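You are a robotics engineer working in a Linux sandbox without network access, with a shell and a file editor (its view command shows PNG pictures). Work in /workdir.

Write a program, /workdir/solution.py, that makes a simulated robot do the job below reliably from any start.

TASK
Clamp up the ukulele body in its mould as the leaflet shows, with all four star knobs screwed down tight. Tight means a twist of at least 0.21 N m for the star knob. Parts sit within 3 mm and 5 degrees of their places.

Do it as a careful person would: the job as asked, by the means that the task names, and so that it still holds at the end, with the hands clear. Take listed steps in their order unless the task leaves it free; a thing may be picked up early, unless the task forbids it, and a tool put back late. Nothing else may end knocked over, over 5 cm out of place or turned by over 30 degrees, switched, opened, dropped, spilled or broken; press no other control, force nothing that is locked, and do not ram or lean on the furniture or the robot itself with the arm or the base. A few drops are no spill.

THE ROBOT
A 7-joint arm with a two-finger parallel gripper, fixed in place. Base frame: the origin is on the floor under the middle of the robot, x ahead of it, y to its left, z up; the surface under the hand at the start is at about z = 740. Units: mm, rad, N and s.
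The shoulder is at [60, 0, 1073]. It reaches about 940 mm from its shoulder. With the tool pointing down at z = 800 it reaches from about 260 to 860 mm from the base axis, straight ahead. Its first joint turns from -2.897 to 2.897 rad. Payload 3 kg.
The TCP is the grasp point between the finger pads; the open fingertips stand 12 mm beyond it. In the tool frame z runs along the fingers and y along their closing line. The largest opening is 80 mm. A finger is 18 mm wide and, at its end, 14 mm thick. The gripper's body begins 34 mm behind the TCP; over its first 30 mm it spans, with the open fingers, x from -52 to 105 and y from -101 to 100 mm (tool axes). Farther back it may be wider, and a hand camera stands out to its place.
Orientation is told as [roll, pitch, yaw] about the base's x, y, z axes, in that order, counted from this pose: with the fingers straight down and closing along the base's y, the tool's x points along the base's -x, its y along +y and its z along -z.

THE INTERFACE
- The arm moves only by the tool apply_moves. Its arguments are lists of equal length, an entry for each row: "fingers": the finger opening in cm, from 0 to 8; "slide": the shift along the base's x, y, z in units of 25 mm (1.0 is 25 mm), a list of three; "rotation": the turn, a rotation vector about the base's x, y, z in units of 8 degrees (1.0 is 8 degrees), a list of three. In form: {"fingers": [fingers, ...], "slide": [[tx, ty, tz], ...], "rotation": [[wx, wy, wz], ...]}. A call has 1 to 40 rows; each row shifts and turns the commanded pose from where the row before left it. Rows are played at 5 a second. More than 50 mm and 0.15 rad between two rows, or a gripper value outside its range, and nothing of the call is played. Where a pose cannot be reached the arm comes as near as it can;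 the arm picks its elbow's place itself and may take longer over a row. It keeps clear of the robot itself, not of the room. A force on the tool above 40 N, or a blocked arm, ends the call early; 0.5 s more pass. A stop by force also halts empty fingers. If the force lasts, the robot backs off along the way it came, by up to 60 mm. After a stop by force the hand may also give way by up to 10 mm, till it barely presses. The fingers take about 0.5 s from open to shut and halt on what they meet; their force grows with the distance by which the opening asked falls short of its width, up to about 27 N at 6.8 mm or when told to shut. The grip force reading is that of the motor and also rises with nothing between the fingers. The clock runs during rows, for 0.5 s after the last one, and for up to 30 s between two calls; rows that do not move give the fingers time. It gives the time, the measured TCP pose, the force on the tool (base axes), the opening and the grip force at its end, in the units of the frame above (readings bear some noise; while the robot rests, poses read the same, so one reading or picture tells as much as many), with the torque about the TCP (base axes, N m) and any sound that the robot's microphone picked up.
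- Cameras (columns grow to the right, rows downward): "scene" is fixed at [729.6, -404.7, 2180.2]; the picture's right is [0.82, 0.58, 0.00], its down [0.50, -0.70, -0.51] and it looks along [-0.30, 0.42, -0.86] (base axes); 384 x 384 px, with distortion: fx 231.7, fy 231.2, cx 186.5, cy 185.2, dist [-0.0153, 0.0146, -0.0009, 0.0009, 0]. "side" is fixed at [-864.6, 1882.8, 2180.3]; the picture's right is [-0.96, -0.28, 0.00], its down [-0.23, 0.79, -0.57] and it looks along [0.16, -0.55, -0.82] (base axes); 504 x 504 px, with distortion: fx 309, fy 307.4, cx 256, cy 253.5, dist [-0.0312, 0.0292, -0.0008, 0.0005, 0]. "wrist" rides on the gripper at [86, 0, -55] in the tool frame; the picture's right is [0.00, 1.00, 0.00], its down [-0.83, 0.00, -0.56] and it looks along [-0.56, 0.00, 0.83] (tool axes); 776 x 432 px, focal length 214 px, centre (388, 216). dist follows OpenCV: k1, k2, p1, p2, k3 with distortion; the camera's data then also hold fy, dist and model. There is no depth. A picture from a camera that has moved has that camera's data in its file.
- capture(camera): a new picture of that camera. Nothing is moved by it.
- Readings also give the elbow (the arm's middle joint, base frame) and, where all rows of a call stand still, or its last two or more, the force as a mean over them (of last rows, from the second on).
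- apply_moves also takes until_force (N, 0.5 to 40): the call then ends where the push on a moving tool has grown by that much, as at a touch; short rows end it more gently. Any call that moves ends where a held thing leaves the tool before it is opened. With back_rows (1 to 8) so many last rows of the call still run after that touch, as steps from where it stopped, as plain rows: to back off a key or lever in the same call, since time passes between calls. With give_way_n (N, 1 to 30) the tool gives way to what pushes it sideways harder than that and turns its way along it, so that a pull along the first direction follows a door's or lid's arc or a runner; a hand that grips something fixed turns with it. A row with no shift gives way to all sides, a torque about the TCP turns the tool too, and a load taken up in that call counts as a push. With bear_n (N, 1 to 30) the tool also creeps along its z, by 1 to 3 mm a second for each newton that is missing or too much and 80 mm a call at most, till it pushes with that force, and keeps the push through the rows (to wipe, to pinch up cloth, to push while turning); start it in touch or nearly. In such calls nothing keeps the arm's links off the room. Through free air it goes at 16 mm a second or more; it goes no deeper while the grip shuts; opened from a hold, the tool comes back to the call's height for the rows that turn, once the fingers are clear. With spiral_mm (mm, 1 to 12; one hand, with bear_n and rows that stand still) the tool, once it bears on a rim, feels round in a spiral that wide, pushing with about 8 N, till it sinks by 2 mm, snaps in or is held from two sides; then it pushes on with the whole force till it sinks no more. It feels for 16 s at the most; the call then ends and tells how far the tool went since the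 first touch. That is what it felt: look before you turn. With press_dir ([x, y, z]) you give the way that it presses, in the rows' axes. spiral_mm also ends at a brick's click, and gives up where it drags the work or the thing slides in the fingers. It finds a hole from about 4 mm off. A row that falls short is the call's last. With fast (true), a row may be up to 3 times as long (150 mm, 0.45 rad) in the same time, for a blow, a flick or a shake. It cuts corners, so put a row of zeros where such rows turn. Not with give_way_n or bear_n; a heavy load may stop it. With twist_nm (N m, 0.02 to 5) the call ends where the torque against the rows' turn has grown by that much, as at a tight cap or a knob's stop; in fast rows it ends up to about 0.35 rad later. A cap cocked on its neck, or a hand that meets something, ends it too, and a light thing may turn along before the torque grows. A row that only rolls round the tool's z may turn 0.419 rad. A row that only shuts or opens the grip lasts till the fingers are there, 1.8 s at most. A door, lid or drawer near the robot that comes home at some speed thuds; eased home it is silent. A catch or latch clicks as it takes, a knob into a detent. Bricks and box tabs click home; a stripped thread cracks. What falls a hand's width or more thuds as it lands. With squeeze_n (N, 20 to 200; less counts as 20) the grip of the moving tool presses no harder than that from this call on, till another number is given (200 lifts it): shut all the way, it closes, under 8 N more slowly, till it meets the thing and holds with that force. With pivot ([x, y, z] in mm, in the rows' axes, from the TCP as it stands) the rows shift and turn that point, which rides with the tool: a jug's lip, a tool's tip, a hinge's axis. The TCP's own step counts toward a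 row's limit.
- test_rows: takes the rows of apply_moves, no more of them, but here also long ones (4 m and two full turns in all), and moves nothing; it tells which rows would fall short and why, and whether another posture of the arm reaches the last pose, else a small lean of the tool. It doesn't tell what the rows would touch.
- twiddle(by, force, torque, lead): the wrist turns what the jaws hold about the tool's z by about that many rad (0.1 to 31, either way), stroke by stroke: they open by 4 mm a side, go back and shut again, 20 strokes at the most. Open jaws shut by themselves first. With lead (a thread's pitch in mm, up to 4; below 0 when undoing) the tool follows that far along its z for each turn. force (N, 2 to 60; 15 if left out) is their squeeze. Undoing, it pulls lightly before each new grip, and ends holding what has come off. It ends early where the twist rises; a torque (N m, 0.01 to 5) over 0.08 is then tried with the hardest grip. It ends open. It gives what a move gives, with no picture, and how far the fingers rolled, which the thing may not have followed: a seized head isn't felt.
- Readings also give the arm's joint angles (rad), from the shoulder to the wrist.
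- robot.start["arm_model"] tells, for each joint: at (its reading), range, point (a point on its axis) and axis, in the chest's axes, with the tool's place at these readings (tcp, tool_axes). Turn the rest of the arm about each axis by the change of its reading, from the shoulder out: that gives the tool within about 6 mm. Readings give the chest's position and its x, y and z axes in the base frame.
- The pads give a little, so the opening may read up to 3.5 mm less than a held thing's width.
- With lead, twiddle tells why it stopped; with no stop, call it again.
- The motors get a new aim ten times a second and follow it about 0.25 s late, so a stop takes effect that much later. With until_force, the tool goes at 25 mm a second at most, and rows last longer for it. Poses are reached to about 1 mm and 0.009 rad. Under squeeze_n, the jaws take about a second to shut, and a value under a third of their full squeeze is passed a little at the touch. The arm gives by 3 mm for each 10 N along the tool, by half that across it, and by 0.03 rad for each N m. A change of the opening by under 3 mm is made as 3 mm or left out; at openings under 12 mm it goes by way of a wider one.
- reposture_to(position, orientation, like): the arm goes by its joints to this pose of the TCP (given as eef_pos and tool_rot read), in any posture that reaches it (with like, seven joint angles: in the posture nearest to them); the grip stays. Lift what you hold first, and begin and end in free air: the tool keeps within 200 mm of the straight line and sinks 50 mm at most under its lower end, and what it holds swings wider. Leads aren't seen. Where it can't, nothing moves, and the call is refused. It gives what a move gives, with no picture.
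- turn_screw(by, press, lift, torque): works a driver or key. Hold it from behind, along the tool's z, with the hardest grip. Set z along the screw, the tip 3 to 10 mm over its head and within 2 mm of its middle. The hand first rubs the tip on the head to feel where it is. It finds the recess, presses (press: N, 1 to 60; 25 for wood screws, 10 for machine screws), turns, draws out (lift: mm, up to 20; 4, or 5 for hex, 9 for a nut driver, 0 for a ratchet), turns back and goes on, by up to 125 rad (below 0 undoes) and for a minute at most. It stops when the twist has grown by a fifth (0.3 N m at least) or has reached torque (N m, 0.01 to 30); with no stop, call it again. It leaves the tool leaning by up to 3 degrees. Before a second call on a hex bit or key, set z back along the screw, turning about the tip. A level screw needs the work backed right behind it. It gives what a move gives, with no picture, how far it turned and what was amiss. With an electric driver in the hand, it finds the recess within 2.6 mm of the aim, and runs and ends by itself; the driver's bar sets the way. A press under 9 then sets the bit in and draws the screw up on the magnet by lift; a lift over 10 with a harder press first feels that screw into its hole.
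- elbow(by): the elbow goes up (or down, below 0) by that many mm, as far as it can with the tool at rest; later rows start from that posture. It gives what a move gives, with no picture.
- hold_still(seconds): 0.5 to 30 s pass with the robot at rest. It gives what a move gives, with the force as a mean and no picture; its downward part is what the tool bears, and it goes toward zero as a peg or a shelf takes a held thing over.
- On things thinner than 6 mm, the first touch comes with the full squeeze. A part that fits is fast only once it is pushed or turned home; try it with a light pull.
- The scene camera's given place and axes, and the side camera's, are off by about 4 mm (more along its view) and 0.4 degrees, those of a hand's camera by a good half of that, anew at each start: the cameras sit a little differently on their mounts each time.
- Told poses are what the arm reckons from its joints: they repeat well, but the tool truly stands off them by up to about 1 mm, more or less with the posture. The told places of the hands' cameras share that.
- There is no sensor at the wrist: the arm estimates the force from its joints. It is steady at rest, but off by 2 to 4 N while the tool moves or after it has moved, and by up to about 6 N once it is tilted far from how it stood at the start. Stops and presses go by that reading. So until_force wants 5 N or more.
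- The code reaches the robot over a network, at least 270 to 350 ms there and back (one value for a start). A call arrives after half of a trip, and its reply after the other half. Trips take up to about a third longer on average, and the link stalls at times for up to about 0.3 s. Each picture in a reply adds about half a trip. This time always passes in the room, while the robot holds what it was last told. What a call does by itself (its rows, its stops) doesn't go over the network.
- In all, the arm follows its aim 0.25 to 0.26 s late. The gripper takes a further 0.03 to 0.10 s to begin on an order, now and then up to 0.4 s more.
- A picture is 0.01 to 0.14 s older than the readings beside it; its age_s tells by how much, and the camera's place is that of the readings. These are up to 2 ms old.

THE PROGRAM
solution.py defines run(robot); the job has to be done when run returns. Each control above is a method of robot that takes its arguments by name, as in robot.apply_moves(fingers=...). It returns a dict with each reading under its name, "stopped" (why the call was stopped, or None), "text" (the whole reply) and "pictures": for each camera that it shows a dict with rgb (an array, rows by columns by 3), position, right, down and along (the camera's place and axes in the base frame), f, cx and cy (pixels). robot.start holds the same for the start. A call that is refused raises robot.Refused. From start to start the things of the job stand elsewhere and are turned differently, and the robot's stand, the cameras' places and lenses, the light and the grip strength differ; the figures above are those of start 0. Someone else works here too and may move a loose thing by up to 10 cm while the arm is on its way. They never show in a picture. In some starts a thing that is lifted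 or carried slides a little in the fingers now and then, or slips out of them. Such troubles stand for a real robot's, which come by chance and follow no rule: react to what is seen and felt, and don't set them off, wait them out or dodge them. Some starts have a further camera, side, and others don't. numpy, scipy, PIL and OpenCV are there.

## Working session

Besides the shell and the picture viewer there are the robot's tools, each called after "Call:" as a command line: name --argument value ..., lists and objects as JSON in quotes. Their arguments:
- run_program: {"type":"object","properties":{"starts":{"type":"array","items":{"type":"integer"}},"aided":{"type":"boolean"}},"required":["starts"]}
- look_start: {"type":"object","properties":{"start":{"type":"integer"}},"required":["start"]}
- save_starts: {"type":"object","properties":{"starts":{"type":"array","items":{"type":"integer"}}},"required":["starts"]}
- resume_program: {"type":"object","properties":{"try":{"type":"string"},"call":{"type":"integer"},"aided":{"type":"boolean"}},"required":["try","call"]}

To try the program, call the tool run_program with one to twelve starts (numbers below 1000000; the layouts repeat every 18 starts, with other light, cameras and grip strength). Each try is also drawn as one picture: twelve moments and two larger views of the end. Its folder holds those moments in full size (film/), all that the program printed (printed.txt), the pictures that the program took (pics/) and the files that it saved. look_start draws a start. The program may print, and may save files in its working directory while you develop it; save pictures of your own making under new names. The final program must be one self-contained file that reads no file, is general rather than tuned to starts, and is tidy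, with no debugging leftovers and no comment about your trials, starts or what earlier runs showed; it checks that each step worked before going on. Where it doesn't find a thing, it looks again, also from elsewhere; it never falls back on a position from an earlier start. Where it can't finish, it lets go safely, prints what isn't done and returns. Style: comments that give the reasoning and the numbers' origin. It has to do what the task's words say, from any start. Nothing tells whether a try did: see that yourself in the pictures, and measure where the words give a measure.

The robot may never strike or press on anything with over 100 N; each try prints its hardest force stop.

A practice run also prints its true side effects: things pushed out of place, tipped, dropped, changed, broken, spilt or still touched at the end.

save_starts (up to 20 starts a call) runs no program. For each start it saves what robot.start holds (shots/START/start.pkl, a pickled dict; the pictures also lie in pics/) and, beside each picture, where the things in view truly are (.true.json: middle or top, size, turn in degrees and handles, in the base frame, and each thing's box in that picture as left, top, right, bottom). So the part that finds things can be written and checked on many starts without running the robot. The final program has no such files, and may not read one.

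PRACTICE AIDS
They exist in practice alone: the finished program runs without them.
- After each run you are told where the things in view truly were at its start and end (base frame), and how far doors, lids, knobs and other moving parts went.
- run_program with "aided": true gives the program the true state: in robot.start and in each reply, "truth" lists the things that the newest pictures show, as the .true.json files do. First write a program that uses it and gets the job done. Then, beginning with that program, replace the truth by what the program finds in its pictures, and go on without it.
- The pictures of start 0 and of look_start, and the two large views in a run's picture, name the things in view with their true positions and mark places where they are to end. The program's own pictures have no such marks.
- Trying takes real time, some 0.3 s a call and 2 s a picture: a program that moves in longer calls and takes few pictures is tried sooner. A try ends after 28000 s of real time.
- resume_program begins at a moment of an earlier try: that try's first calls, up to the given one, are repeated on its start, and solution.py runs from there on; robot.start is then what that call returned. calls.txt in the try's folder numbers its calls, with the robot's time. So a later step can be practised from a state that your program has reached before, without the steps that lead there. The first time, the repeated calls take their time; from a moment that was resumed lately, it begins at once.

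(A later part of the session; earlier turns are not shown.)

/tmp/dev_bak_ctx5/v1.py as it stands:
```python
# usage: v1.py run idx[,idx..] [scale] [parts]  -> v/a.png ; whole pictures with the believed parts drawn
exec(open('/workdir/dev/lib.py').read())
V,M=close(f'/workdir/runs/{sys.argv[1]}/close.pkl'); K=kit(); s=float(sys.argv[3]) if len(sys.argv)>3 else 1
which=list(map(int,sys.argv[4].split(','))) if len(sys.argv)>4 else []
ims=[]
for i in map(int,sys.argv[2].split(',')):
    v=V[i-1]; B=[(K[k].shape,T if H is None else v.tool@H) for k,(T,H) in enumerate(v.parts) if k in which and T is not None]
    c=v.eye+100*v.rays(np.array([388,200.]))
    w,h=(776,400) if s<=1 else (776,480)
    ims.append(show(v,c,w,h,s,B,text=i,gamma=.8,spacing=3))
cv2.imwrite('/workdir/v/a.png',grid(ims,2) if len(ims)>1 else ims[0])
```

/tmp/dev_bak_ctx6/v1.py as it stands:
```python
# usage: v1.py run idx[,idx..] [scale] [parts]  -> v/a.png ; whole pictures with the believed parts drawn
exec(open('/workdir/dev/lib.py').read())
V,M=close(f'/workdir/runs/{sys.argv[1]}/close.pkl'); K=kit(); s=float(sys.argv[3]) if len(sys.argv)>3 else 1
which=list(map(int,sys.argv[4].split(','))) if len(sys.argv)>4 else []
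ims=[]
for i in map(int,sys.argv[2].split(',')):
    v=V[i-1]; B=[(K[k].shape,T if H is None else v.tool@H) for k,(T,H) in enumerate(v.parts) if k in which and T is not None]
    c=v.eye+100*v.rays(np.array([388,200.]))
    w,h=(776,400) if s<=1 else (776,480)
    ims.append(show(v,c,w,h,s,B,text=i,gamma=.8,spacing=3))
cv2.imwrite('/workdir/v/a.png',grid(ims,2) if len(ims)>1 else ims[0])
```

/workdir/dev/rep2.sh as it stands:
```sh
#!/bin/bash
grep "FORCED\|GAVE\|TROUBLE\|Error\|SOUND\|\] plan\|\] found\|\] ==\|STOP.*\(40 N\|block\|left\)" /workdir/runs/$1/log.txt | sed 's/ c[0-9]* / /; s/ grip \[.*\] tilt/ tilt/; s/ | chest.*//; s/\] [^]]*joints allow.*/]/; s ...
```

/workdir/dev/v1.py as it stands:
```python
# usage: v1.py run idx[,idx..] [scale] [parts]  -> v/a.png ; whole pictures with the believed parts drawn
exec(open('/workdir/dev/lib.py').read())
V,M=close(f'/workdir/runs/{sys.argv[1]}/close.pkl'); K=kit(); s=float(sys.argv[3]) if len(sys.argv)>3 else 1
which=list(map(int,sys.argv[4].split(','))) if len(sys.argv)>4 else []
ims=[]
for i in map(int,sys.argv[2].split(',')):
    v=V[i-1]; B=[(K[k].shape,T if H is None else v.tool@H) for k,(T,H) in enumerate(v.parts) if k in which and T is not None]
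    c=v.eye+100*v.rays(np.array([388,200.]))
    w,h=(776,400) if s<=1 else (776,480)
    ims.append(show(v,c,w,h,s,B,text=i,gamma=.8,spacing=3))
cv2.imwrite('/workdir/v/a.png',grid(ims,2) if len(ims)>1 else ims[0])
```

```bash
cd /workdir; dev/rep2.sh 029_start7 | tail -n +8
```

```text
[24 232s] plan bent side stops 0 cost 1.86 tilt [0. 0.]
[25 243s] SOUND heard: thud
[25 243s] FORCED DROP bent side 3 17
[25 243s] TROUBLE forced 16.9 
[28 285s] found bent side 0.93 at [ -0.2 -342.3 777.7] up [-0. -0. 1.] x [-0.04 -1. -0. ]
[28 285s] plan bent side stops 0 cost 1.86 tilt [0. 0.]
[32 309s] == bent side 0.87 0.87
[32 318s] plan bent side stops 0 cost 2.12 tilt [0.19 0. ]
[33 326s] FORCED DROP bent side 8 17
[33 326s] TROUBLE forced 16.9 
[47 791s] found bent side 0.94 at [ -72.8 -259.8 785.2] up [0.99 0.16 0. ] x [-0.08 -0.14 0.99]
[47 798s] plan bent side stops 1 cost 7.62 tilt [54.75 36. ]
[50 819s] plan bent side stops 0 cost 2.11 tilt [0. 0.]
[54 883s] STOP apply_moves stopped in row 30: the held thing left the tool; the commanded pose is now the measured one [
[54 883s] TROUBLE a part slipped from the fingers 0.0 
[59 1105s] found bent side 0.92 at [-41.1 -2.5 808.6] up [ 0.34 -0.13 0.93] x [0.94 0.02 0.34]
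[59 1105s] plan bent side stops 0 cost 3.98 tilt [21.48 0. ]
[63 1132s] == bent side 0.89 0.88
[63 1162s] plan neck block stops 2 cost 11.01 tilt [36. 36.]
[66 1186s] plan neck block stops 1 cost 5.88 tilt [54. 36.]
[69 1199s] plan neck block stops 0 cost 2.11 tilt [0. 0.]
[70 1204s] SOUND heard: thud
[70 1204s] FORCED DROP neck block 6 15
[70 1204s] TROUBLE forced 57.2 
[73 1218s] found neck block 0.98 at [ 10.7 -214.4 777.2] up [0. 0. 1.] x [-0.54 0.84 0. ]
[73 1219s] plan neck block stops 0 cost 2.11 tilt [0. 0.]
[74 1226s] STOP apply_moves stopped in row 4: the held thing left the tool; the commanded pose is now the measured one [
[74 1226s] TROUBLE a part slipped from the fingers 0.0 
[77 1243s] found neck block 0.94 at [ -15.8 -190.9 774.5] up [ 1. 0. -0.] x [ 0. -0. 1.]
[77 1245s] plan neck block stops 1 cost 5.88 tilt [36. 54.]
[80 1262s] plan neck block stops 0 cost 2.12 tilt [0. 0.]
[84 1276s] == neck block 0.9 0.91
[84 1315s] plan tail block stops 2 cost 9.85 tilt [0. 0.]
[87 1339s] plan tail block stops 1 cost 6.56 tilt [54. 36.]
[90 1356s] plan tail block stops 0 cost 2.12 tilt [0. 0.]
[91 1361s] FORCED DROP tail block 12 15
[91 1361s] TROUBLE forced 50.0 
[94 1380s] found tail block 0.9 at [ 6.4 10.9 787.3] up [ 0. -0. 1.] x [ 0.92 -0.39 0. ]
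[94 1380s] plan tail block stops 0 cost 3.11 tilt [0.27 0. ]
[98 1399s] == tail block 0.96 0.96
[98 1400s] plan waist spreader stops 0 cost 1.87 tilt [0. 0.]
[99 1407s] FORCED DROP waist spreader 12 15
[99 1407s] TROUBLE forced 32.0 
[102 1426s] found waist spreader 0.98 at [ 50.6 -128. 809.8] up [-0. -0. 1.] x [ 0.92 0.4 -0. ]
[102 1434s] plan waist spreader stops 1 cost 5.35 tilt [0.19 0. ]
[105 1449s] plan waist spreader stops 0 cost 1.83 tilt [0. 0.]
[109 1464s] == waist spreader 0.97 0.97
[109 1465s] plan long brace stops 0 cost 1.46 tilt [0.53 0. ]
[110 1472s] FORCED DROP long brace 13 17
[110 1472s] TROUBLE forced 21.2 
[113 1492s] found long brace 0.98 at [ -9.8 -75. 817.3] up [ 0. -0.09 1. ] x [ 1. -0.03 0. ]
[113 1493s] plan long brace stops 0 cost 2.43 tilt [5.26 0. ]
[117 1508s] == long brace 0.94 0.94
[117 1509s] plan short brace stops 0 cost 1.48 tilt [0.06 0. ]
[118 1516s] FORCED DROP short brace 12 15
[118 1516s] TROUBLE forced 21.2 
[121 1534s] found short brace 0.85 at [ 26.2 -68.8 794.3] up [ 0.58 0.82 -0.01] x [0.81 0.11 0.58]
[121 1543s] plan short brace stops 2 cost 14.61 tilt [18.88 36. ]
[124 1559s] plan short brace stops 1 cost 7.94 tilt [45. 45.]
[127 1574s] plan short brace stops 0 cost 3.18 tilt [0. 0.]
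[131 1589s] == short brace 0.96 0.96
[131 1590s] plan medium brace stops 0 cost 5.51 tilt [0. 0.]
[132 1596s] FORCED DROP medium brace 2 14
[132 1596s] TROUBLE forced 21.2 
[135 1609s] found medium brace 0.96 at [ 148.7 -428.9 765.4] up [ 0. -0.1 0.99] x [1. 0. 0.]
[135 1610s] plan medium brace stops 1 cost 7.89 tilt [5.86 0. ]
[138 1624s] plan medium brace stops 0 cost 5.53 tilt [0. 0.]
[143 1649s] == medium brace 0.91 0.91
[143 1649s] plan soundboard stops 0 cost 4.21 tilt [0. 0.]
[144 1657s] FORCED DROP soundboard 2 17
[144 1657s] TROUBLE forced 48.2 
[147 1675s] found soundboard 0.99 at [ 34.1 267.2 768.8] up [-0. 0. 1.] x [-0.02 1. -0. ]
[147 1675s] plan soundboard stops 0 cost 3.31 tilt [0.15 0. ]
[153 1721s] == soundboard 0.97 0.97 [-0.26 -0.46 -0.54 -0.02 -0.05 -0.04] [-0.29 -0.49 -0.63 -0.03 -0.06 -0.03]
[153 1722s] plan clamp bar stops 0 cost 3.06 tilt [0.74 0. ]
[154 1728s] FORCED DROP clamp bar 6 16
[154 1728s] TROUBLE forced 37.4 
[159 1769s] found clamp bar 0.96 at [143.2 26. 786.9] up [-0. -0.01 -1. ] x [ 0.09 -1. -0. ]
[159 1845s] plan clamp bar stops None cost 10.04 tilt [12. 12.05]
[160 1857s] TROUBLE the fingers missed the clamp bar 52.9 
[165 1900s] found clamp bar 0.86 at [131.6 25.5 785. ] up [ 0. 0.29 -0.96] x [0. 1. 0.]
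[165 1981s] GAVE UP can't get a grip on the clamp bar
[165 1989s] plan clamp bar stops 0 cost 1.96 tilt [0.57 0. ]
[166 1993s] TROUBLE something is in the way of the grip on the clamp bar 32.0 
[169 2008s] found clamp bar 0.98 at [209.5 0.3 786.6] up [ 0. -0.01 1. ] x [0. 1. 0.]
[169 2008s] plan clamp bar stops 0 cost 1.96 tilt [0.73 0. ]
[170 2013s] TROUBLE something is in the way of the grip on the clamp bar 31.7 
[173 2030s] found clamp bar 0.98 at [209.4 0.2 786.7] up [-0.01 0.01 1. ] x [ 0. -1. -0.01]
[173 2030s] plan clamp bar stops 0 cost 1.96 tilt [0.75 0. ]
[174 2035s] TROUBLE something is in the way of the grip on the clamp bar 31.7 
[177 2053s] found clamp bar 0.99 at [209.4 0.3 786.8] up [ 0. -0.01 1. ] x [0. 1. 0.]
[177 2053s] plan clamp bar stops 0 cost 1.97 tilt [0.78 0. ]
[178 2059s] TROUBLE something is in the way of the grip on the clamp bar 31.7 
[181 2076s] found clamp bar 0.98 at [209.4 0.3 786.9] up [ 0. -0.01 1. ] x [0. 1. 0.]
[181 2076s] plan clamp bar stops 0 cost 1.96 tilt [0.72 0. ]
[182 2086s] FORCED DROP clamp bar 9 16
[182 2086s] TROUBLE forced 37.4 
[185 2111s] found clamp bar 0.96 at [111.8 -18.6 810.5] up [-0.19 0.1 0.98] x [ 0.81 0.56 -0.19]
[185 2111s] plan clamp bar stops 0 cost 2.43 tilt [12.34 0. ]
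[189 2131s] == clamp bar 0.85 0.93
[189 2131s] plan washer stops 0 cost 1.51 tilt [0.03 0. ]
[190 2139s] SOUND heard: thud
[190 2139s] FORCED DROP washer 14 27
[190 2139s] TROUBLE forced 36.0 
[193 2147s] found washer 0.96 at [ 14.6 229. 754.2] up [-0. -0. 1.] x [ 0.89 -0.45 -0. ]
[193 2147s] plan washer stops 0 cost 6.46 tilt [0. 0.]
[197 2167s] == washer 0.3 0.27 [-0.38 -0.03 -0.07 0. -0. -0. ] [-0.16 -0.03 1.22 -1.6 1.85 -0.59]
[197 2167s] TROUBLE the washer isn't in its seat 27.4 
[200 2175s] found washer 0.93 at [102.9 56.3 799.9] up [-0.04 -0.06 1. ] x [ 0.84 -0.54 -0.04]
[200 2192s] GAVE UP can't get a grip on the washer
[200 2197s] plan washer stops 0 cost 1.94 tilt [0.01 0. ]
[201 2205s] STOP apply_moves stopped in row 10: the held thing left the tool; the commanded pose is now the measured one
[201 2205s] SOUND heard: thud
[201 2205s] FORCED DROP washer 21 27
[201 2205s] TROUBLE forced 0.0 
[204 2214s] found washer 0.96 at [-12.2 315.1 754.2] up [-0. -0. 1.] x [ 0.75 -0.66 -0. ]
[204 2214s] plan washer stops 0 cost 6.91 tilt [0. 0.]
[208 2232s] == washer 0.39 0.37 [-0.06 0.24 0.03 -0. -0. 0. ] [ 1.28 0.73 0.53 -3.1 1.76 -0.21]
[208 2232s] TROUBLE the washer isn't in its seat 26.6 
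[211 2240s] found washer 0.95 at [-102.9 55.5 799.2] up [-0.05 -0.02 1. ] x [ 0.87 -0.48 -0.05]
[211 2252s] GAVE UP can't get a grip on the washer
[211 2256s] plan washer stops 0 cost 5.44 tilt [0.02 0. ]
[212 2262s] SOUND heard: thud
[212 2262s] FORCED DROP washer 5 18
[212 2262s] TROUBLE forced 36.4 
[215 2269s] found washer 0.96 at [ 84.7 331.5 754.2] up [-0. -0. 1.] x [ 0.76 -0.65 -0. ]
[215 2270s] plan washer stops 0 cost 8.43 tilt [0. 0.]
[219 2294s] == washer 0.89 0.91 [-0.32 -0.56 -0.09 0. -0.01 -0. ] [-0.69 -0.95 0.61 -0.26 -0.62 -0.39]
[219 2294s] plan washer stops 0 cost 6.1 tilt [0.02 0. ]
[220 2300s] SOUND heard: thud
[220 2300s] FORCED DROP washer 4 18
[220 2300s] TROUBLE forced 36.0 
[223 2307s] found washer 0.96 at [125.5 333.6 754.2] up [-0. -0. 1.] x [ 0.9 -0.44 -0. ]
[223 2308s] plan washer stops 0 cost 9.07 tilt [0. 0.]
[227 2325s] == washer 0.84 0.82 [-0.09 0.41 0.06 0. -0. 0. ] [-0.19 0.34 0.29 -0.03 -0.44 0.35]
[227 2326s] plan star knob stops 0 cost 1.6 tilt [0.09 0. ]
[228 2329s] TROUBLE the star knob isn't where it was 34.6 
[231 2342s] found star knob 0.89 at [-104.8 404.1 762.2] up [0. 0. 1.] x [1. 0.08 0. ]
[231 2342s] plan star knob stops 0 cost 1.62 tilt [0. 0.]
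[232 2350s] STOP apply_moves stopped in row 9: the held thing left the tool; the commanded pose is now the measured one 
[232 2350s] SOUND heard: thud
[232 2350s] FORCED DROP star knob 13 16
[232 2350s] TROUBLE forced 0.0 
[235 2364s] found star knob 0.86 at [-67.9 282.1 766.1] up [0. 1. 0.] x [ 0.18 -0.98 0. ]
[235 2366s] plan star knob stops 1 cost 7.64 tilt [36. 0.87]
[238 2385s] plan star knob stops 0 cost 3.87 tilt [53.13 0. ]
[242 2405s] == star knob 0.93 0.92
[242 2405s] plan star knob stops 0 cost 2.0 tilt [0.09 0. ]
[243 2413s] FORCED DROP star knob 4 16
[243 2413s] TROUBLE forced 41.0 
[246 2426s] found star knob 0.88 at [-47.1 430.9 766.1] up [-0. 1. 0.] x [-0. -1. -0.]
[246 2428s] plan star knob stops 1 cost 8.43 tilt [36. 0.87]
[249 2446s] plan star knob stops 0 cost 4.34 tilt [53.13 0. ]
[253 2467s] == star knob 0.89 0.88
[253 2467s] plan star knob stops 0 cost 2.09 tilt [0. 0.]
[254 2475s] FORCED DROP star knob 2 19
[254 2475s] TROUBLE forced 41.0 
[257 2488s] found star knob 0.94 at [171.2 437.3 762.2] up [-0. -0. 1.] x [ 0.91 -0.42 -0. ]
[257 2488s] plan star knob stops 0 cost 2.09 tilt [0. 0.]
[261 2509s] == star knob 0.95 0.95
[261 2510s] plan star knob stops 0 cost 2.61 tilt [0.31 0. ]
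[262 2518s] FORCED DROP star knob 13 20
[262 2518s] TROUBLE forced 40.7 
[292 2770s] found star knob 0.84 at [-75.2 173.9 762.2] up [ 0. 0. -1.] x [-0.92 0.38 0. ]
[292 2776s] plan star knob stops None cost 5.28 tilt [12. 12.]
[293 2784s] STOP apply_moves stopped in row 2: the force on the tool passed its limit at 40 N (the readings are from aft
[293 2784s] TROUBLE stopped in row 2: the force on the tool passed its limit at 40 N (the readings are from after the st
[295 2807s] plan star knob stops 2 cost 17.26 tilt [54. 36.]
[298 2825s] plan star knob stops 1 cost 8.6 tilt [45. 8.13]
[301 2837s] plan star knob stops 0 cost 4.77 tilt [53.13 0. ]
[305 2854s] == star knob 0.91 0.91
```

```bash
cd /workdir; grep -n "^\[\(3[6-9]\|4[0-4]\) " runs/029_start13/log.txt | grep -v "guess\|hop\|review" | cut -c1-210; grep "^\[\(99\|10[0-9]\|11[0-2]\) " runs/029_start13/log.txt | grep -v "hop" | cut -c1-170; python3 dev/v1.py 029_start13 37,100,101,104 1 4,9
```

```text
60:[36 c139 255s]   refit tail block [-0.09 -0.48  0.91 -0.02 -0.02 -0.12] 0.94
61:[36 c139 255s]   refit tail block [-0.09 -1.69  2.12  0.54 -0.22 -0.48] 0.94
62:[36 c139 255s] == tail block 0.94 0.94 [-0.09 -0.48  0.91 -0.02 -0.02 -0.12] [-0.08 -1.84  2.88  0.58 -0.16 -0.76]
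63:[36 c139 258s] plan waist spreader stops None cost 11.3 grip [22.31 18.2  -6.05] [-0.71  0.22  0.67] tilt [44.94 44.94]
64:[37 c143 263s]   refit waist spreader [-0.33  0.39 -2.34  0.55 -2.61  0.57] 0.78
65:[37 c146 264s]   gripped 0.0 [-4.3  2.4 10.7] [ 1.75 -1.04  7.14  0.3  -0.34  0.26]
66:[37 c148 265s] TROUBLE the fingers missed the waist spreader 56.8 [ 237.16 -304.12  792.2 ] 0] | joints allow a turn about the tool's z of: [0.873, -5.76] | chest position: [0.1, -0.2, 1073.1] | chest axes: 
67:[37 c148 265s] hunt waist spreader 0 [ 266.52 -319.49  752.7 ]
73:[40 c159 279s] found waist spreader 0.9 at [ 275.8 -323.   749.3] up [ 0.  1. -0.] x [0.52 0.86 0.  ]
74:[40 c159 281s] plan waist spreader stops None cost 14.93 grip [-24.85  20.47  -5.78] [-0.7   0.17  0.7 ] tilt [51.88 51.88]
75:[41 c162 286s]   refit waist spreader [-0.3   0.08 -1.19 -0.02 -1.77  0.47] 0.89
76:[41 c165 288s]   gripped 0.0 [-1.8  1.8  9.2] [ 0.76 -0.3   4.07 -0.12 -0.41  0.12]
77:[41 c167 289s] TROUBLE the fingers missed the waist spreader 51.5 [ 225.2  -345.04  791.6 ] ] | joints allow a turn about the tool's z of: [0.873, -6.109] | chest position: [0.1, -0.2, 1073.1] | chest axes: 
78:[41 c167 289s] hunt waist spreader 0 [ 275.48 -322.96  752.7 ]
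84:[44 c178 303s] found waist spreader 0.91 at [ 295.4 -339.7  749.3] up [ 0.  1. -0.] x [0.79 0.61 0.  ]
85:[44 c178 305s] GAVE UP can't get a grip on the waist spreader
86:[44 c180 308s] plan long brace stops 0 cost 1.37 grip [0.  0.  8.5] [0. 1. 0.] tilt [0. 0.]
[99 c409 784s]   refit clamp bar [-0.93  0.79  1.48 -0.2   0.16 -0.24] 0.95
[99 c412 785s]   gripped 23.8 [-0.7 -0.8  2.1] [ 0.2   0.22 -0.37 -0.27 -0.06  0.07]
[99 c414 789s] FORCED DROP clamp bar 12 16
[99 c414 789s] TROUBLE forced 37.6 [ 17.99 -67.37 895.9 ] ] | joints allow a turn about the tool's z of: [2.269, -4.014] | chest position: [0.1, -0.2, 1073.1] | chest axe
[99 c414 789s] hunt clamp bar 0 [ 18.   -67.35 798.2 ]
[102 c423 794s]   review clamp bar [ 0.37  0.1  -0.01 -0.02  0.   -0.14] 0.76
[102 c423 812s] guesses [('clam', 0.24), ('clam', 0.21), ('clam', 0.2), ('clam', 0.17), ('clam', 0.16), ('clam', 0.11), ('clam', -0.19), ('clam', -0.27)]
[102 c423 820s] closer look [ 48.92   2.69 821.4 ]
[104 c429 831s] guesses [('clam', -0.24), ('clam', -0.29), ('clam', -0.42), ('clam', -0.53)]
[104 c429 837s] guesses [('clam', 0.31), ('clam', 0.3), ('clam', 0.2), ('clam', 0.19), ('clam', 0.09), ('clam', -0.09), ('clam', -0.1), ('clam', -0.23)]
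[104 c429 846s] closer look [ -76.94 -117.45  810.2 ]
[106 c435 856s] guesses [('clam', 0.12), ('clam', -0.1), ('clam', -0.14), ('clam', -0.47)]
[106 c435 862s] guesses [('clam', 0.66), ('clam', 0.65), ('clam', 0.6), ('clam', 0.5), ('clam', 0.14), ('clam', 0.14), ('clam', 0.07), ('clam', 0.03)]
[106 c435 871s] closer look [ 35.95 -16.83 825.4 ]
[108 c441 880s] guesses [('clam', -0.05), ('clam', -0.13), ('clam', -0.24), ('clam', -0.43)]
[108 c441 888s] guesses [('clam', 0.22), ('clam', 0.2), ('clam', 0.19), ('clam', 0.16), ('clam', -0.0), ('clam', -0.14), ('clam', -0.17), ('clam', -0.26)]
[108 c441 888s] hunt clamp bar 1 [ 18.   -67.35 798.2 ]
[111 c450 896s]   review clamp bar [ 0.01 -0.3  -0.02  0.    0.    0.1 ] 0.86
[111 c450 914s] guesses [('clam', 0.22), ('clam', 0.19), ('clam', 0.14), ('clam', -0.12), ('clam', -0.21), ('clam', -0.26), ('clam', -0.28), ('clam', -0.3)]
[111 c450 922s] closer look [ 35.92   2.67 825.4 ]
```

View /workdir/v/a.png

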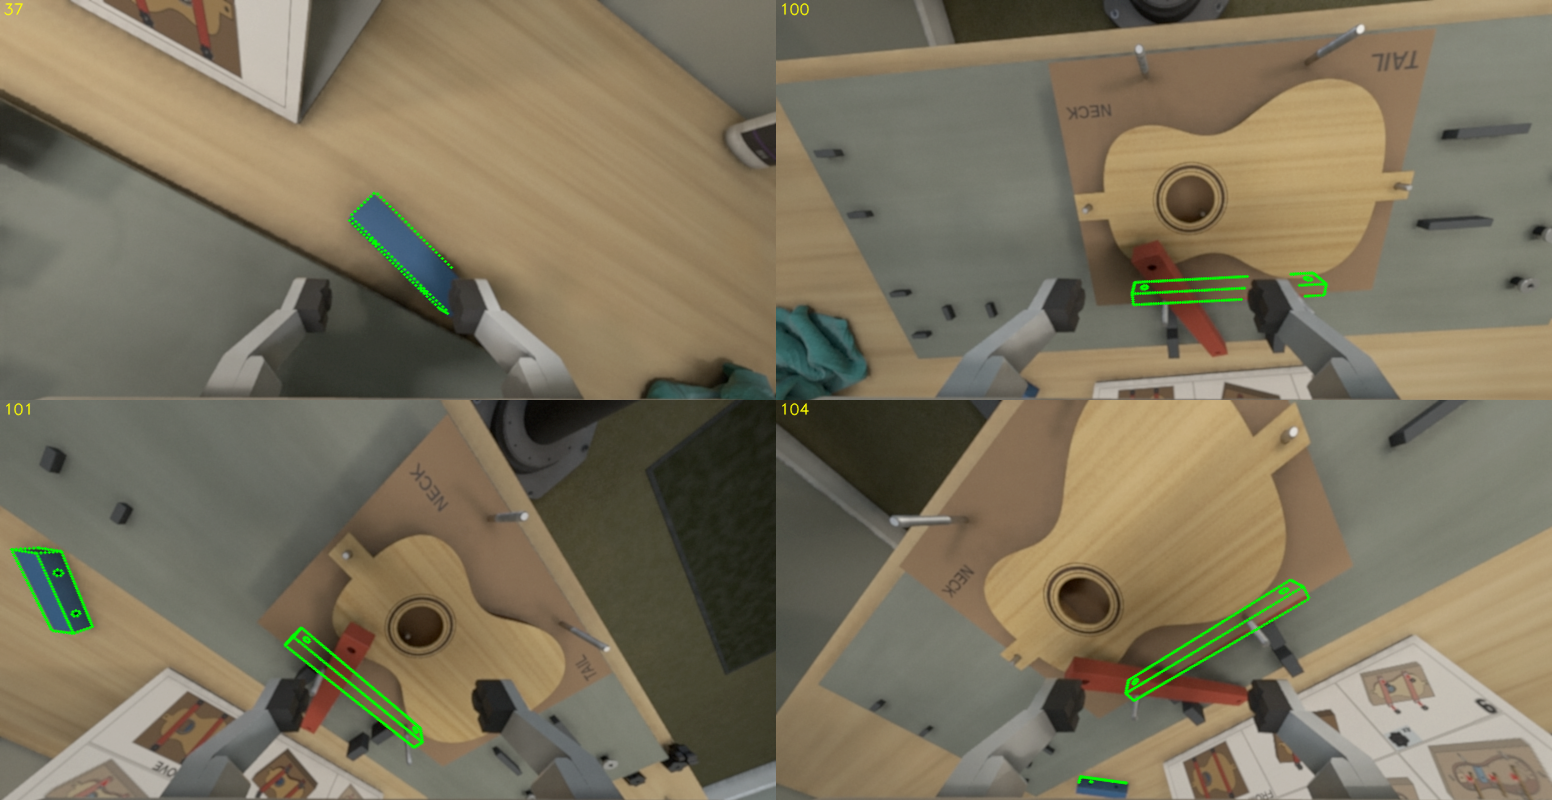

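```bash
cd /workdir; grep "^\[\(16[6-9]\|170\|17[4]\|178\|18[12]\|29[2-4]\) " runs/029_start7/log.txt | grep -v "guess\|hop\|review\|hunt" | sed 's/; the commanded[^[]*//' | cut -c1-230; echo; grep "^\[\(22[1-6]\|242\|248\|252\|258\|276\) " runs/029_start13/log.txt | grep -v "guess\|hop\|review\|hunt" | sed 's/; the commanded[^[]*//'| cut -c1-230
```

```text
[166 c726 1991s]   refit clamp bar [-0.62  0.08  0.43  0.26  0.28  0.06] 0.95
[166 c728 1992s]    STOP apply_moves stopped in row 4: the force on the tool changed by as much as was asked[470.8, 501.1, 801.4] [-0.8, -1.5, 1.2]
[166 c729 1993s] TROUBLE something is in the way of the grip on the clamp bar 32.0 [207.89   0.01 840.8 ] 0] | joints allow a turn about the tool's z of: [4.014, -2.793] | chest position: [0.0, 0.0, 1072.9] | chest axes: [[1.0, 0.
[169 c738 2008s] found clamp bar 0.98 at [209.5   0.3 786.6] up [ 0.   -0.01  1.  ] x [0. 1. 0.]
[169 c738 2008s] plan clamp bar stops 0 cost 1.96 grip [0.  0.  7.5] [-0. -1. -0.] tilt [0.73 0.  ]
[170 c741 2012s]   refit clamp bar [-0.41 -0.01 -0.06  0.02  0.15 -0.05] 0.96
[170 c743 2013s]    STOP apply_moves stopped in row 4: the force on the tool changed by as much as was asked[470.9, 500.7, 800.1] [-0.4, -2.6, -0.5]
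[170 c744 2013s] TROUBLE something is in the way of the grip on the clamp bar 31.7 [208.6    0.29 839.9 ] 0] | joints allow a turn about the tool's z of: [4.014, -2.793] | chest position: [0.0, 0.0, 1072.9] | chest axes: [[1.0, 0.
[174 c756 2034s]   refit clamp bar [-0.22  0.13  0.12  0.21 -0.22 -0.11] 0.95
[174 c758 2035s]    STOP apply_moves stopped in row 4: the force on the tool changed by as much as was asked[470.8, 500.5, 797.0] [-0.4, 0.1, 1.3]
[174 c759 2035s] TROUBLE something is in the way of the grip on the clamp bar 31.7 [208.32   0.15 836.8 ] 0] | joints allow a turn about the tool's z of: [4.014, -2.793] | chest position: [0.0, 0.0, 1072.9] | chest axes: [[1.0, 0.
[178 c771 2057s]   refit clamp bar [-0.28  0.09  0.17 -0.13  0.41 -0.04] 0.95
[178 c773 2058s]    STOP apply_moves stopped in row 4: the force on the tool changed by as much as was asked[470.5, 501.4, 799.1] [-1.2, -0.6, -0.6]
[178 c774 2059s] TROUBLE something is in the way of the grip on the clamp bar 31.7 [208.81   0.79 839.1 ] 2] | joints allow a turn about the tool's z of: [4.014, -2.793] | chest position: [0.0, 0.0, 1072.9] | chest axes: [[1.0, 0.
[181 c783 2076s] found clamp bar 0.98 at [209.4   0.3 786.9] up [ 0.   -0.01  1.  ] x [0. 1. 0.]
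[181 c783 2076s] plan clamp bar stops 0 cost 1.96 grip [0.  0.  7.5] [0. 1. 0.] tilt [0.72 0.  ]
[182 c786 2081s]   refit clamp bar [-0.41  0.    0.    0.26  0.14 -0.1 ] 0.95
[182 c789 2082s]   gripped 23.4 [ 0.  -3.   0.2] [ 0.69 -0.77 -0.36  0.24  0.07  0.1 ]
[182 c791 2086s] FORCED DROP clamp bar 9 16
[182 c791 2086s] TROUBLE forced 37.4 [ 69.58 -49.5  895.6 ] s allow a turn about the tool's z of: [2.618, -3.84] | chest position: [-0.1, -0.1, 1072.9] | chest axes: [[1.0, 0.0, 0.0001], [0.0, 1.0, 0.0], [-0.0001, 0.0, 1.0]]
[292 c1245 2770s] found star knob 0.84 at [-75.2 173.9 762.2] up [ 0.  0. -1.] x [-0.92  0.38  0.  ]
[292 c1245 2776s] plan star knob stops None cost 5.28 grip [  2.03   1.46 -11.7 ] [ 0.95 -0.28  0.13] tilt [12. 12.]
[293 c1248 2781s]   refit star knob [ 0.06 -0.05  1.9   0.73  0.39  0.35] 0.94
[293 c1251 2782s]   gripped 21.2 [-1.8 -3.5  6.4] [-0.55  0.77  1.78  0.28 -0.12 -0.07]
[293 c1252 2784s]    STOP apply_moves stopped in row 2: the force on the tool passed its limit at 40 N (the readings are from after the stop)[144.4, 421.8, 780.2] [-2.3, -1.5, 4.1]
[293 c1252 2784s] TROUBLE stopped in row 2: the force on the tool passed its limit at 40 N (the readings are from after the stop)[-77.36 175.5  780.2 ] dest at 40 N | stopped in row 2: the force on the tool passed its limit at 40 
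[294 c1258 2792s]    STOP apply_moves stopped in row 5: the force on the tool changed by as much as was asked[531.4, 175.6, 780.1] [-0.6, -2.4, 2.3]
[294 c1258 2792s]   set down stopped in row 5:  [-0.6 -2.4  2.3] [ 0.8  -0.12  5.9   0.   -0.2  -0.24]

[221 c911 1712s]   refit star knob [-0.02  0.09 -0.21  0.    0.    0.52] 0.88
[221 c911 1712s]   refit star knob [-0.28  0.   -0.2   0.47 -0.48  0.49] 0.89
[221 c911 1712s] == star knob 0.88 0.89 [-0.02  0.09 -0.21  0.    0.    0.52] [ 0.51  0.13 -0.82  0.21 -0.54  0.55]
[221 c911 1722s] plan star knob stops 1 cost 8.92 grip [0.   7.35 4.68] [1. 0. 0.] tilt [21.09 18.87]
[222 c914 1727s]   refit star knob [ 0.93  2.55 -0.38 -1.35  1.51 -2.41] 0.66
[222 c917 1728s]   gripped 27.7 [-1.3 -0.4  4.2] [-0.21  0.36  1.74  0.15  0.04  0.07]
[223 c921 1736s]   held [-8.29 -0.05 10.93] [ 1.58  6.13 -0.4 ] 0.4 25.7
[223 c921 1736s] TROUBLE can't make out how the star knob is held 25.7 [ -80.78 -270.28  803.6 ]  2.405, 0.096, -0.056, -0.023] | elbow: [256.1, -88.9, 1319.0] | chest position: [0.1, -0.2, 1073.1] | chest axes: [[1.0, 0.0, 0.0], 
[224 c925 1741s]   held [ 2.08 -0.39  0.92] [-0.94  1.13 -1.19] 0.44 25.7
[224 c925 1741s] TROUBLE can't make out how the star knob is held 25.7 [ -75.78 -272.38  804.  ] .082, 1.943, 0.08, 0.932, 0.0] | elbow: [280.2, -99.9, 1292.0] | chest position: [0.1, -0.2, 1073.1] | chest axes: [[1.0, 0.0, 0.0], 
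[225 c929 1746s]   held [2.62 0.53 0.46] [5.32 0.45 0.49] 0.45 25.7
[225 c929 1746s] TROUBLE can't make out how the star knob is held 25.7 [ -76.18 -271.78  802.9 ] 86, 1.939, 0.073, 0.939, 0.0] | elbow: [281.1, -100.0, 1291.0] | chest position: [0.1, -0.2, 1073.1] | chest axes: [[1.0, 0.0, 0.0], 
[226 c933 1750s]   held [ 2.03 -0.24  0.96] [ 0.41  1.18 -0.73] 0.47 25.7
[226 c935 1753s]    STOP apply_moves stopped in row 3: the force on the tool changed by as much as was asked[554.2, -253.3, 781.2] [-3.5, -1.9, 4.3]
[226 c935 1753s]   set down stopped in row 3:  [-3.5 -1.9  4.3] [ 0.3  -0.05  7.26  0.09  0.17  0.35]
[242 c996 1850s]   refit star knob [0.05 0.31 0.05 3.7  1.08 0.41] 0.61
[242 c996 1850s] TROUBLE the star knob isn't where it was 38.9 [ -33.57 -281.43  799.  ] , 1.253, 0.508, 1.689, 0.473] | elbow: [311.9, -183.8, 1169.0] | chest position: [0.1, -0.2, 1073.1] | chest axes: [[1.0, 0.0, 0.0], [0.0, 1.
[248 c1014 1900s]   refit star knob [-0.05  0.84  0.08  3.36  1.09 -0.02] 0.65
[248 c1016 1902s]    STOP apply_moves stopped in row 4: the force on the tool changed by as much as was asked[583.3, -225.3, 772.1] [-3.5, 0.9, 1.6]
[248 c1017 1902s] TROUBLE something is in the way of the grip on the star knob 38.6 [ -35.27 -277.83  793.  ] ] | joints allow a turn about the tool's z of: [1.745, -4.712] | chest position: [0.1, -0.2, 1073.1] | chest axes: [[1.0
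[252 c1029 1936s]   refit star knob [-0.27  0.26  0.16  3.14  0.93 -0.25] 0.64
[252 c1031 1938s]    STOP apply_moves stopped in row 4: the force on the tool changed by as much as was asked[582.7, -225.8, 772.2] [-3.4, 0.3, 3.4]
[252 c1032 1939s] TROUBLE something is in the way of the grip on the star knob 38.6 [ -35.17 -277.83  793.3 ] ] | joints allow a turn about the tool's z of: [1.745, -4.712] | chest position: [0.1, -0.2, 1073.1] | chest axes: [[1.0
[258 c1050 1981s]   refit star knob [-0.19  0.58  0.09  3.22  0.9   0.21] 0.66
[258 c1052 1982s]    STOP apply_moves stopped in row 4: the force on the tool changed by as much as was asked[581.8, -224.7, 772.0] [-2.8, 1.2, 3.2]
[258 c1053 1984s] TROUBLE something is in the way of the grip on the star knob 38.6 [ -35.47 -276.53  793.  ] ] | joints allow a turn about the tool's z of: [1.745, -4.712] | chest position: [0.1, -0.2, 1073.1] | chest axes: [[1.0
[276 c1113 2133s]   refit star knob [-0.18  0.25  0.11  3.41  1.09 -0.32] 0.63
[276 c1116 2136s]   gripped 29.4 [-2.3 -4.1  6.6] [ 0.86 -1.67  2.33 -0.74 -0.31  0.25]
```

```bash
cd /workdir; ls; ls dev; wc -l dev/[a-w]_*.py; cat dev/build.sh
```

```text
__pycache__
dev
pics
runs
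shots
solution.py
start0
v
a_head.py
alltruth.pkl
b_shape.py
base0.py
build.sh
c_parts.py
c_zkit.py
d_vision.py
e1.py
e2.py
e_arm.py
f_find.py
f_plan.py
fix0.pkl
g_cell.py
h_job.py
leaflets.pkl
lib.py
m1.py
m2.py
m3.py
m4.py
m5.py
m6.py
mkstate.py
mlib.py
mould.pkl
old_drag.txt
rep.sh
rep2.sh
sub.py
surveys.pkl
t1.py
t10.py
t11.py
t12.py
t13.py
t14.py
t15.py
t16.py
t17.py
t18.py
t19.py
t2.py
t20.py
t21.py
t22.py
t23.py
t24.py
t25.py
t26.py
t27.py
t28.py
t29.py
t3.py
t30.py
t31.py
t32.py
t33.py
t34.py
t35.py
t36.py
t37.py
t38.py
t39.py
t4.py
t40.py
t41.py
t42.py
t5.py
t6.py
t7.py
t8.py
t9.py
tri.py
truth0.py
v1.py
v2.py
vis.py
x1.py
x2.py
x3.py
x4.py
x5.py
x6.py
x7.py
x8.py
x9.py
xs.py
    93 dev/a_head.py
   144 dev/b_shape.py
   100 dev/c_parts.py
   178 dev/c_zkit.py
   256 dev/d_vision.py
   332 dev/e_arm.py
   114 dev/f_find.py
   146 dev/f_plan.py
   205 dev/g_cell.py
   370 dev/h_job.py
  1938 total
#!/bin/bash
cd /workdir; cat dev/[a-w]_*.py "$@" > solution.py; python3 -m py_compile solution.py
```

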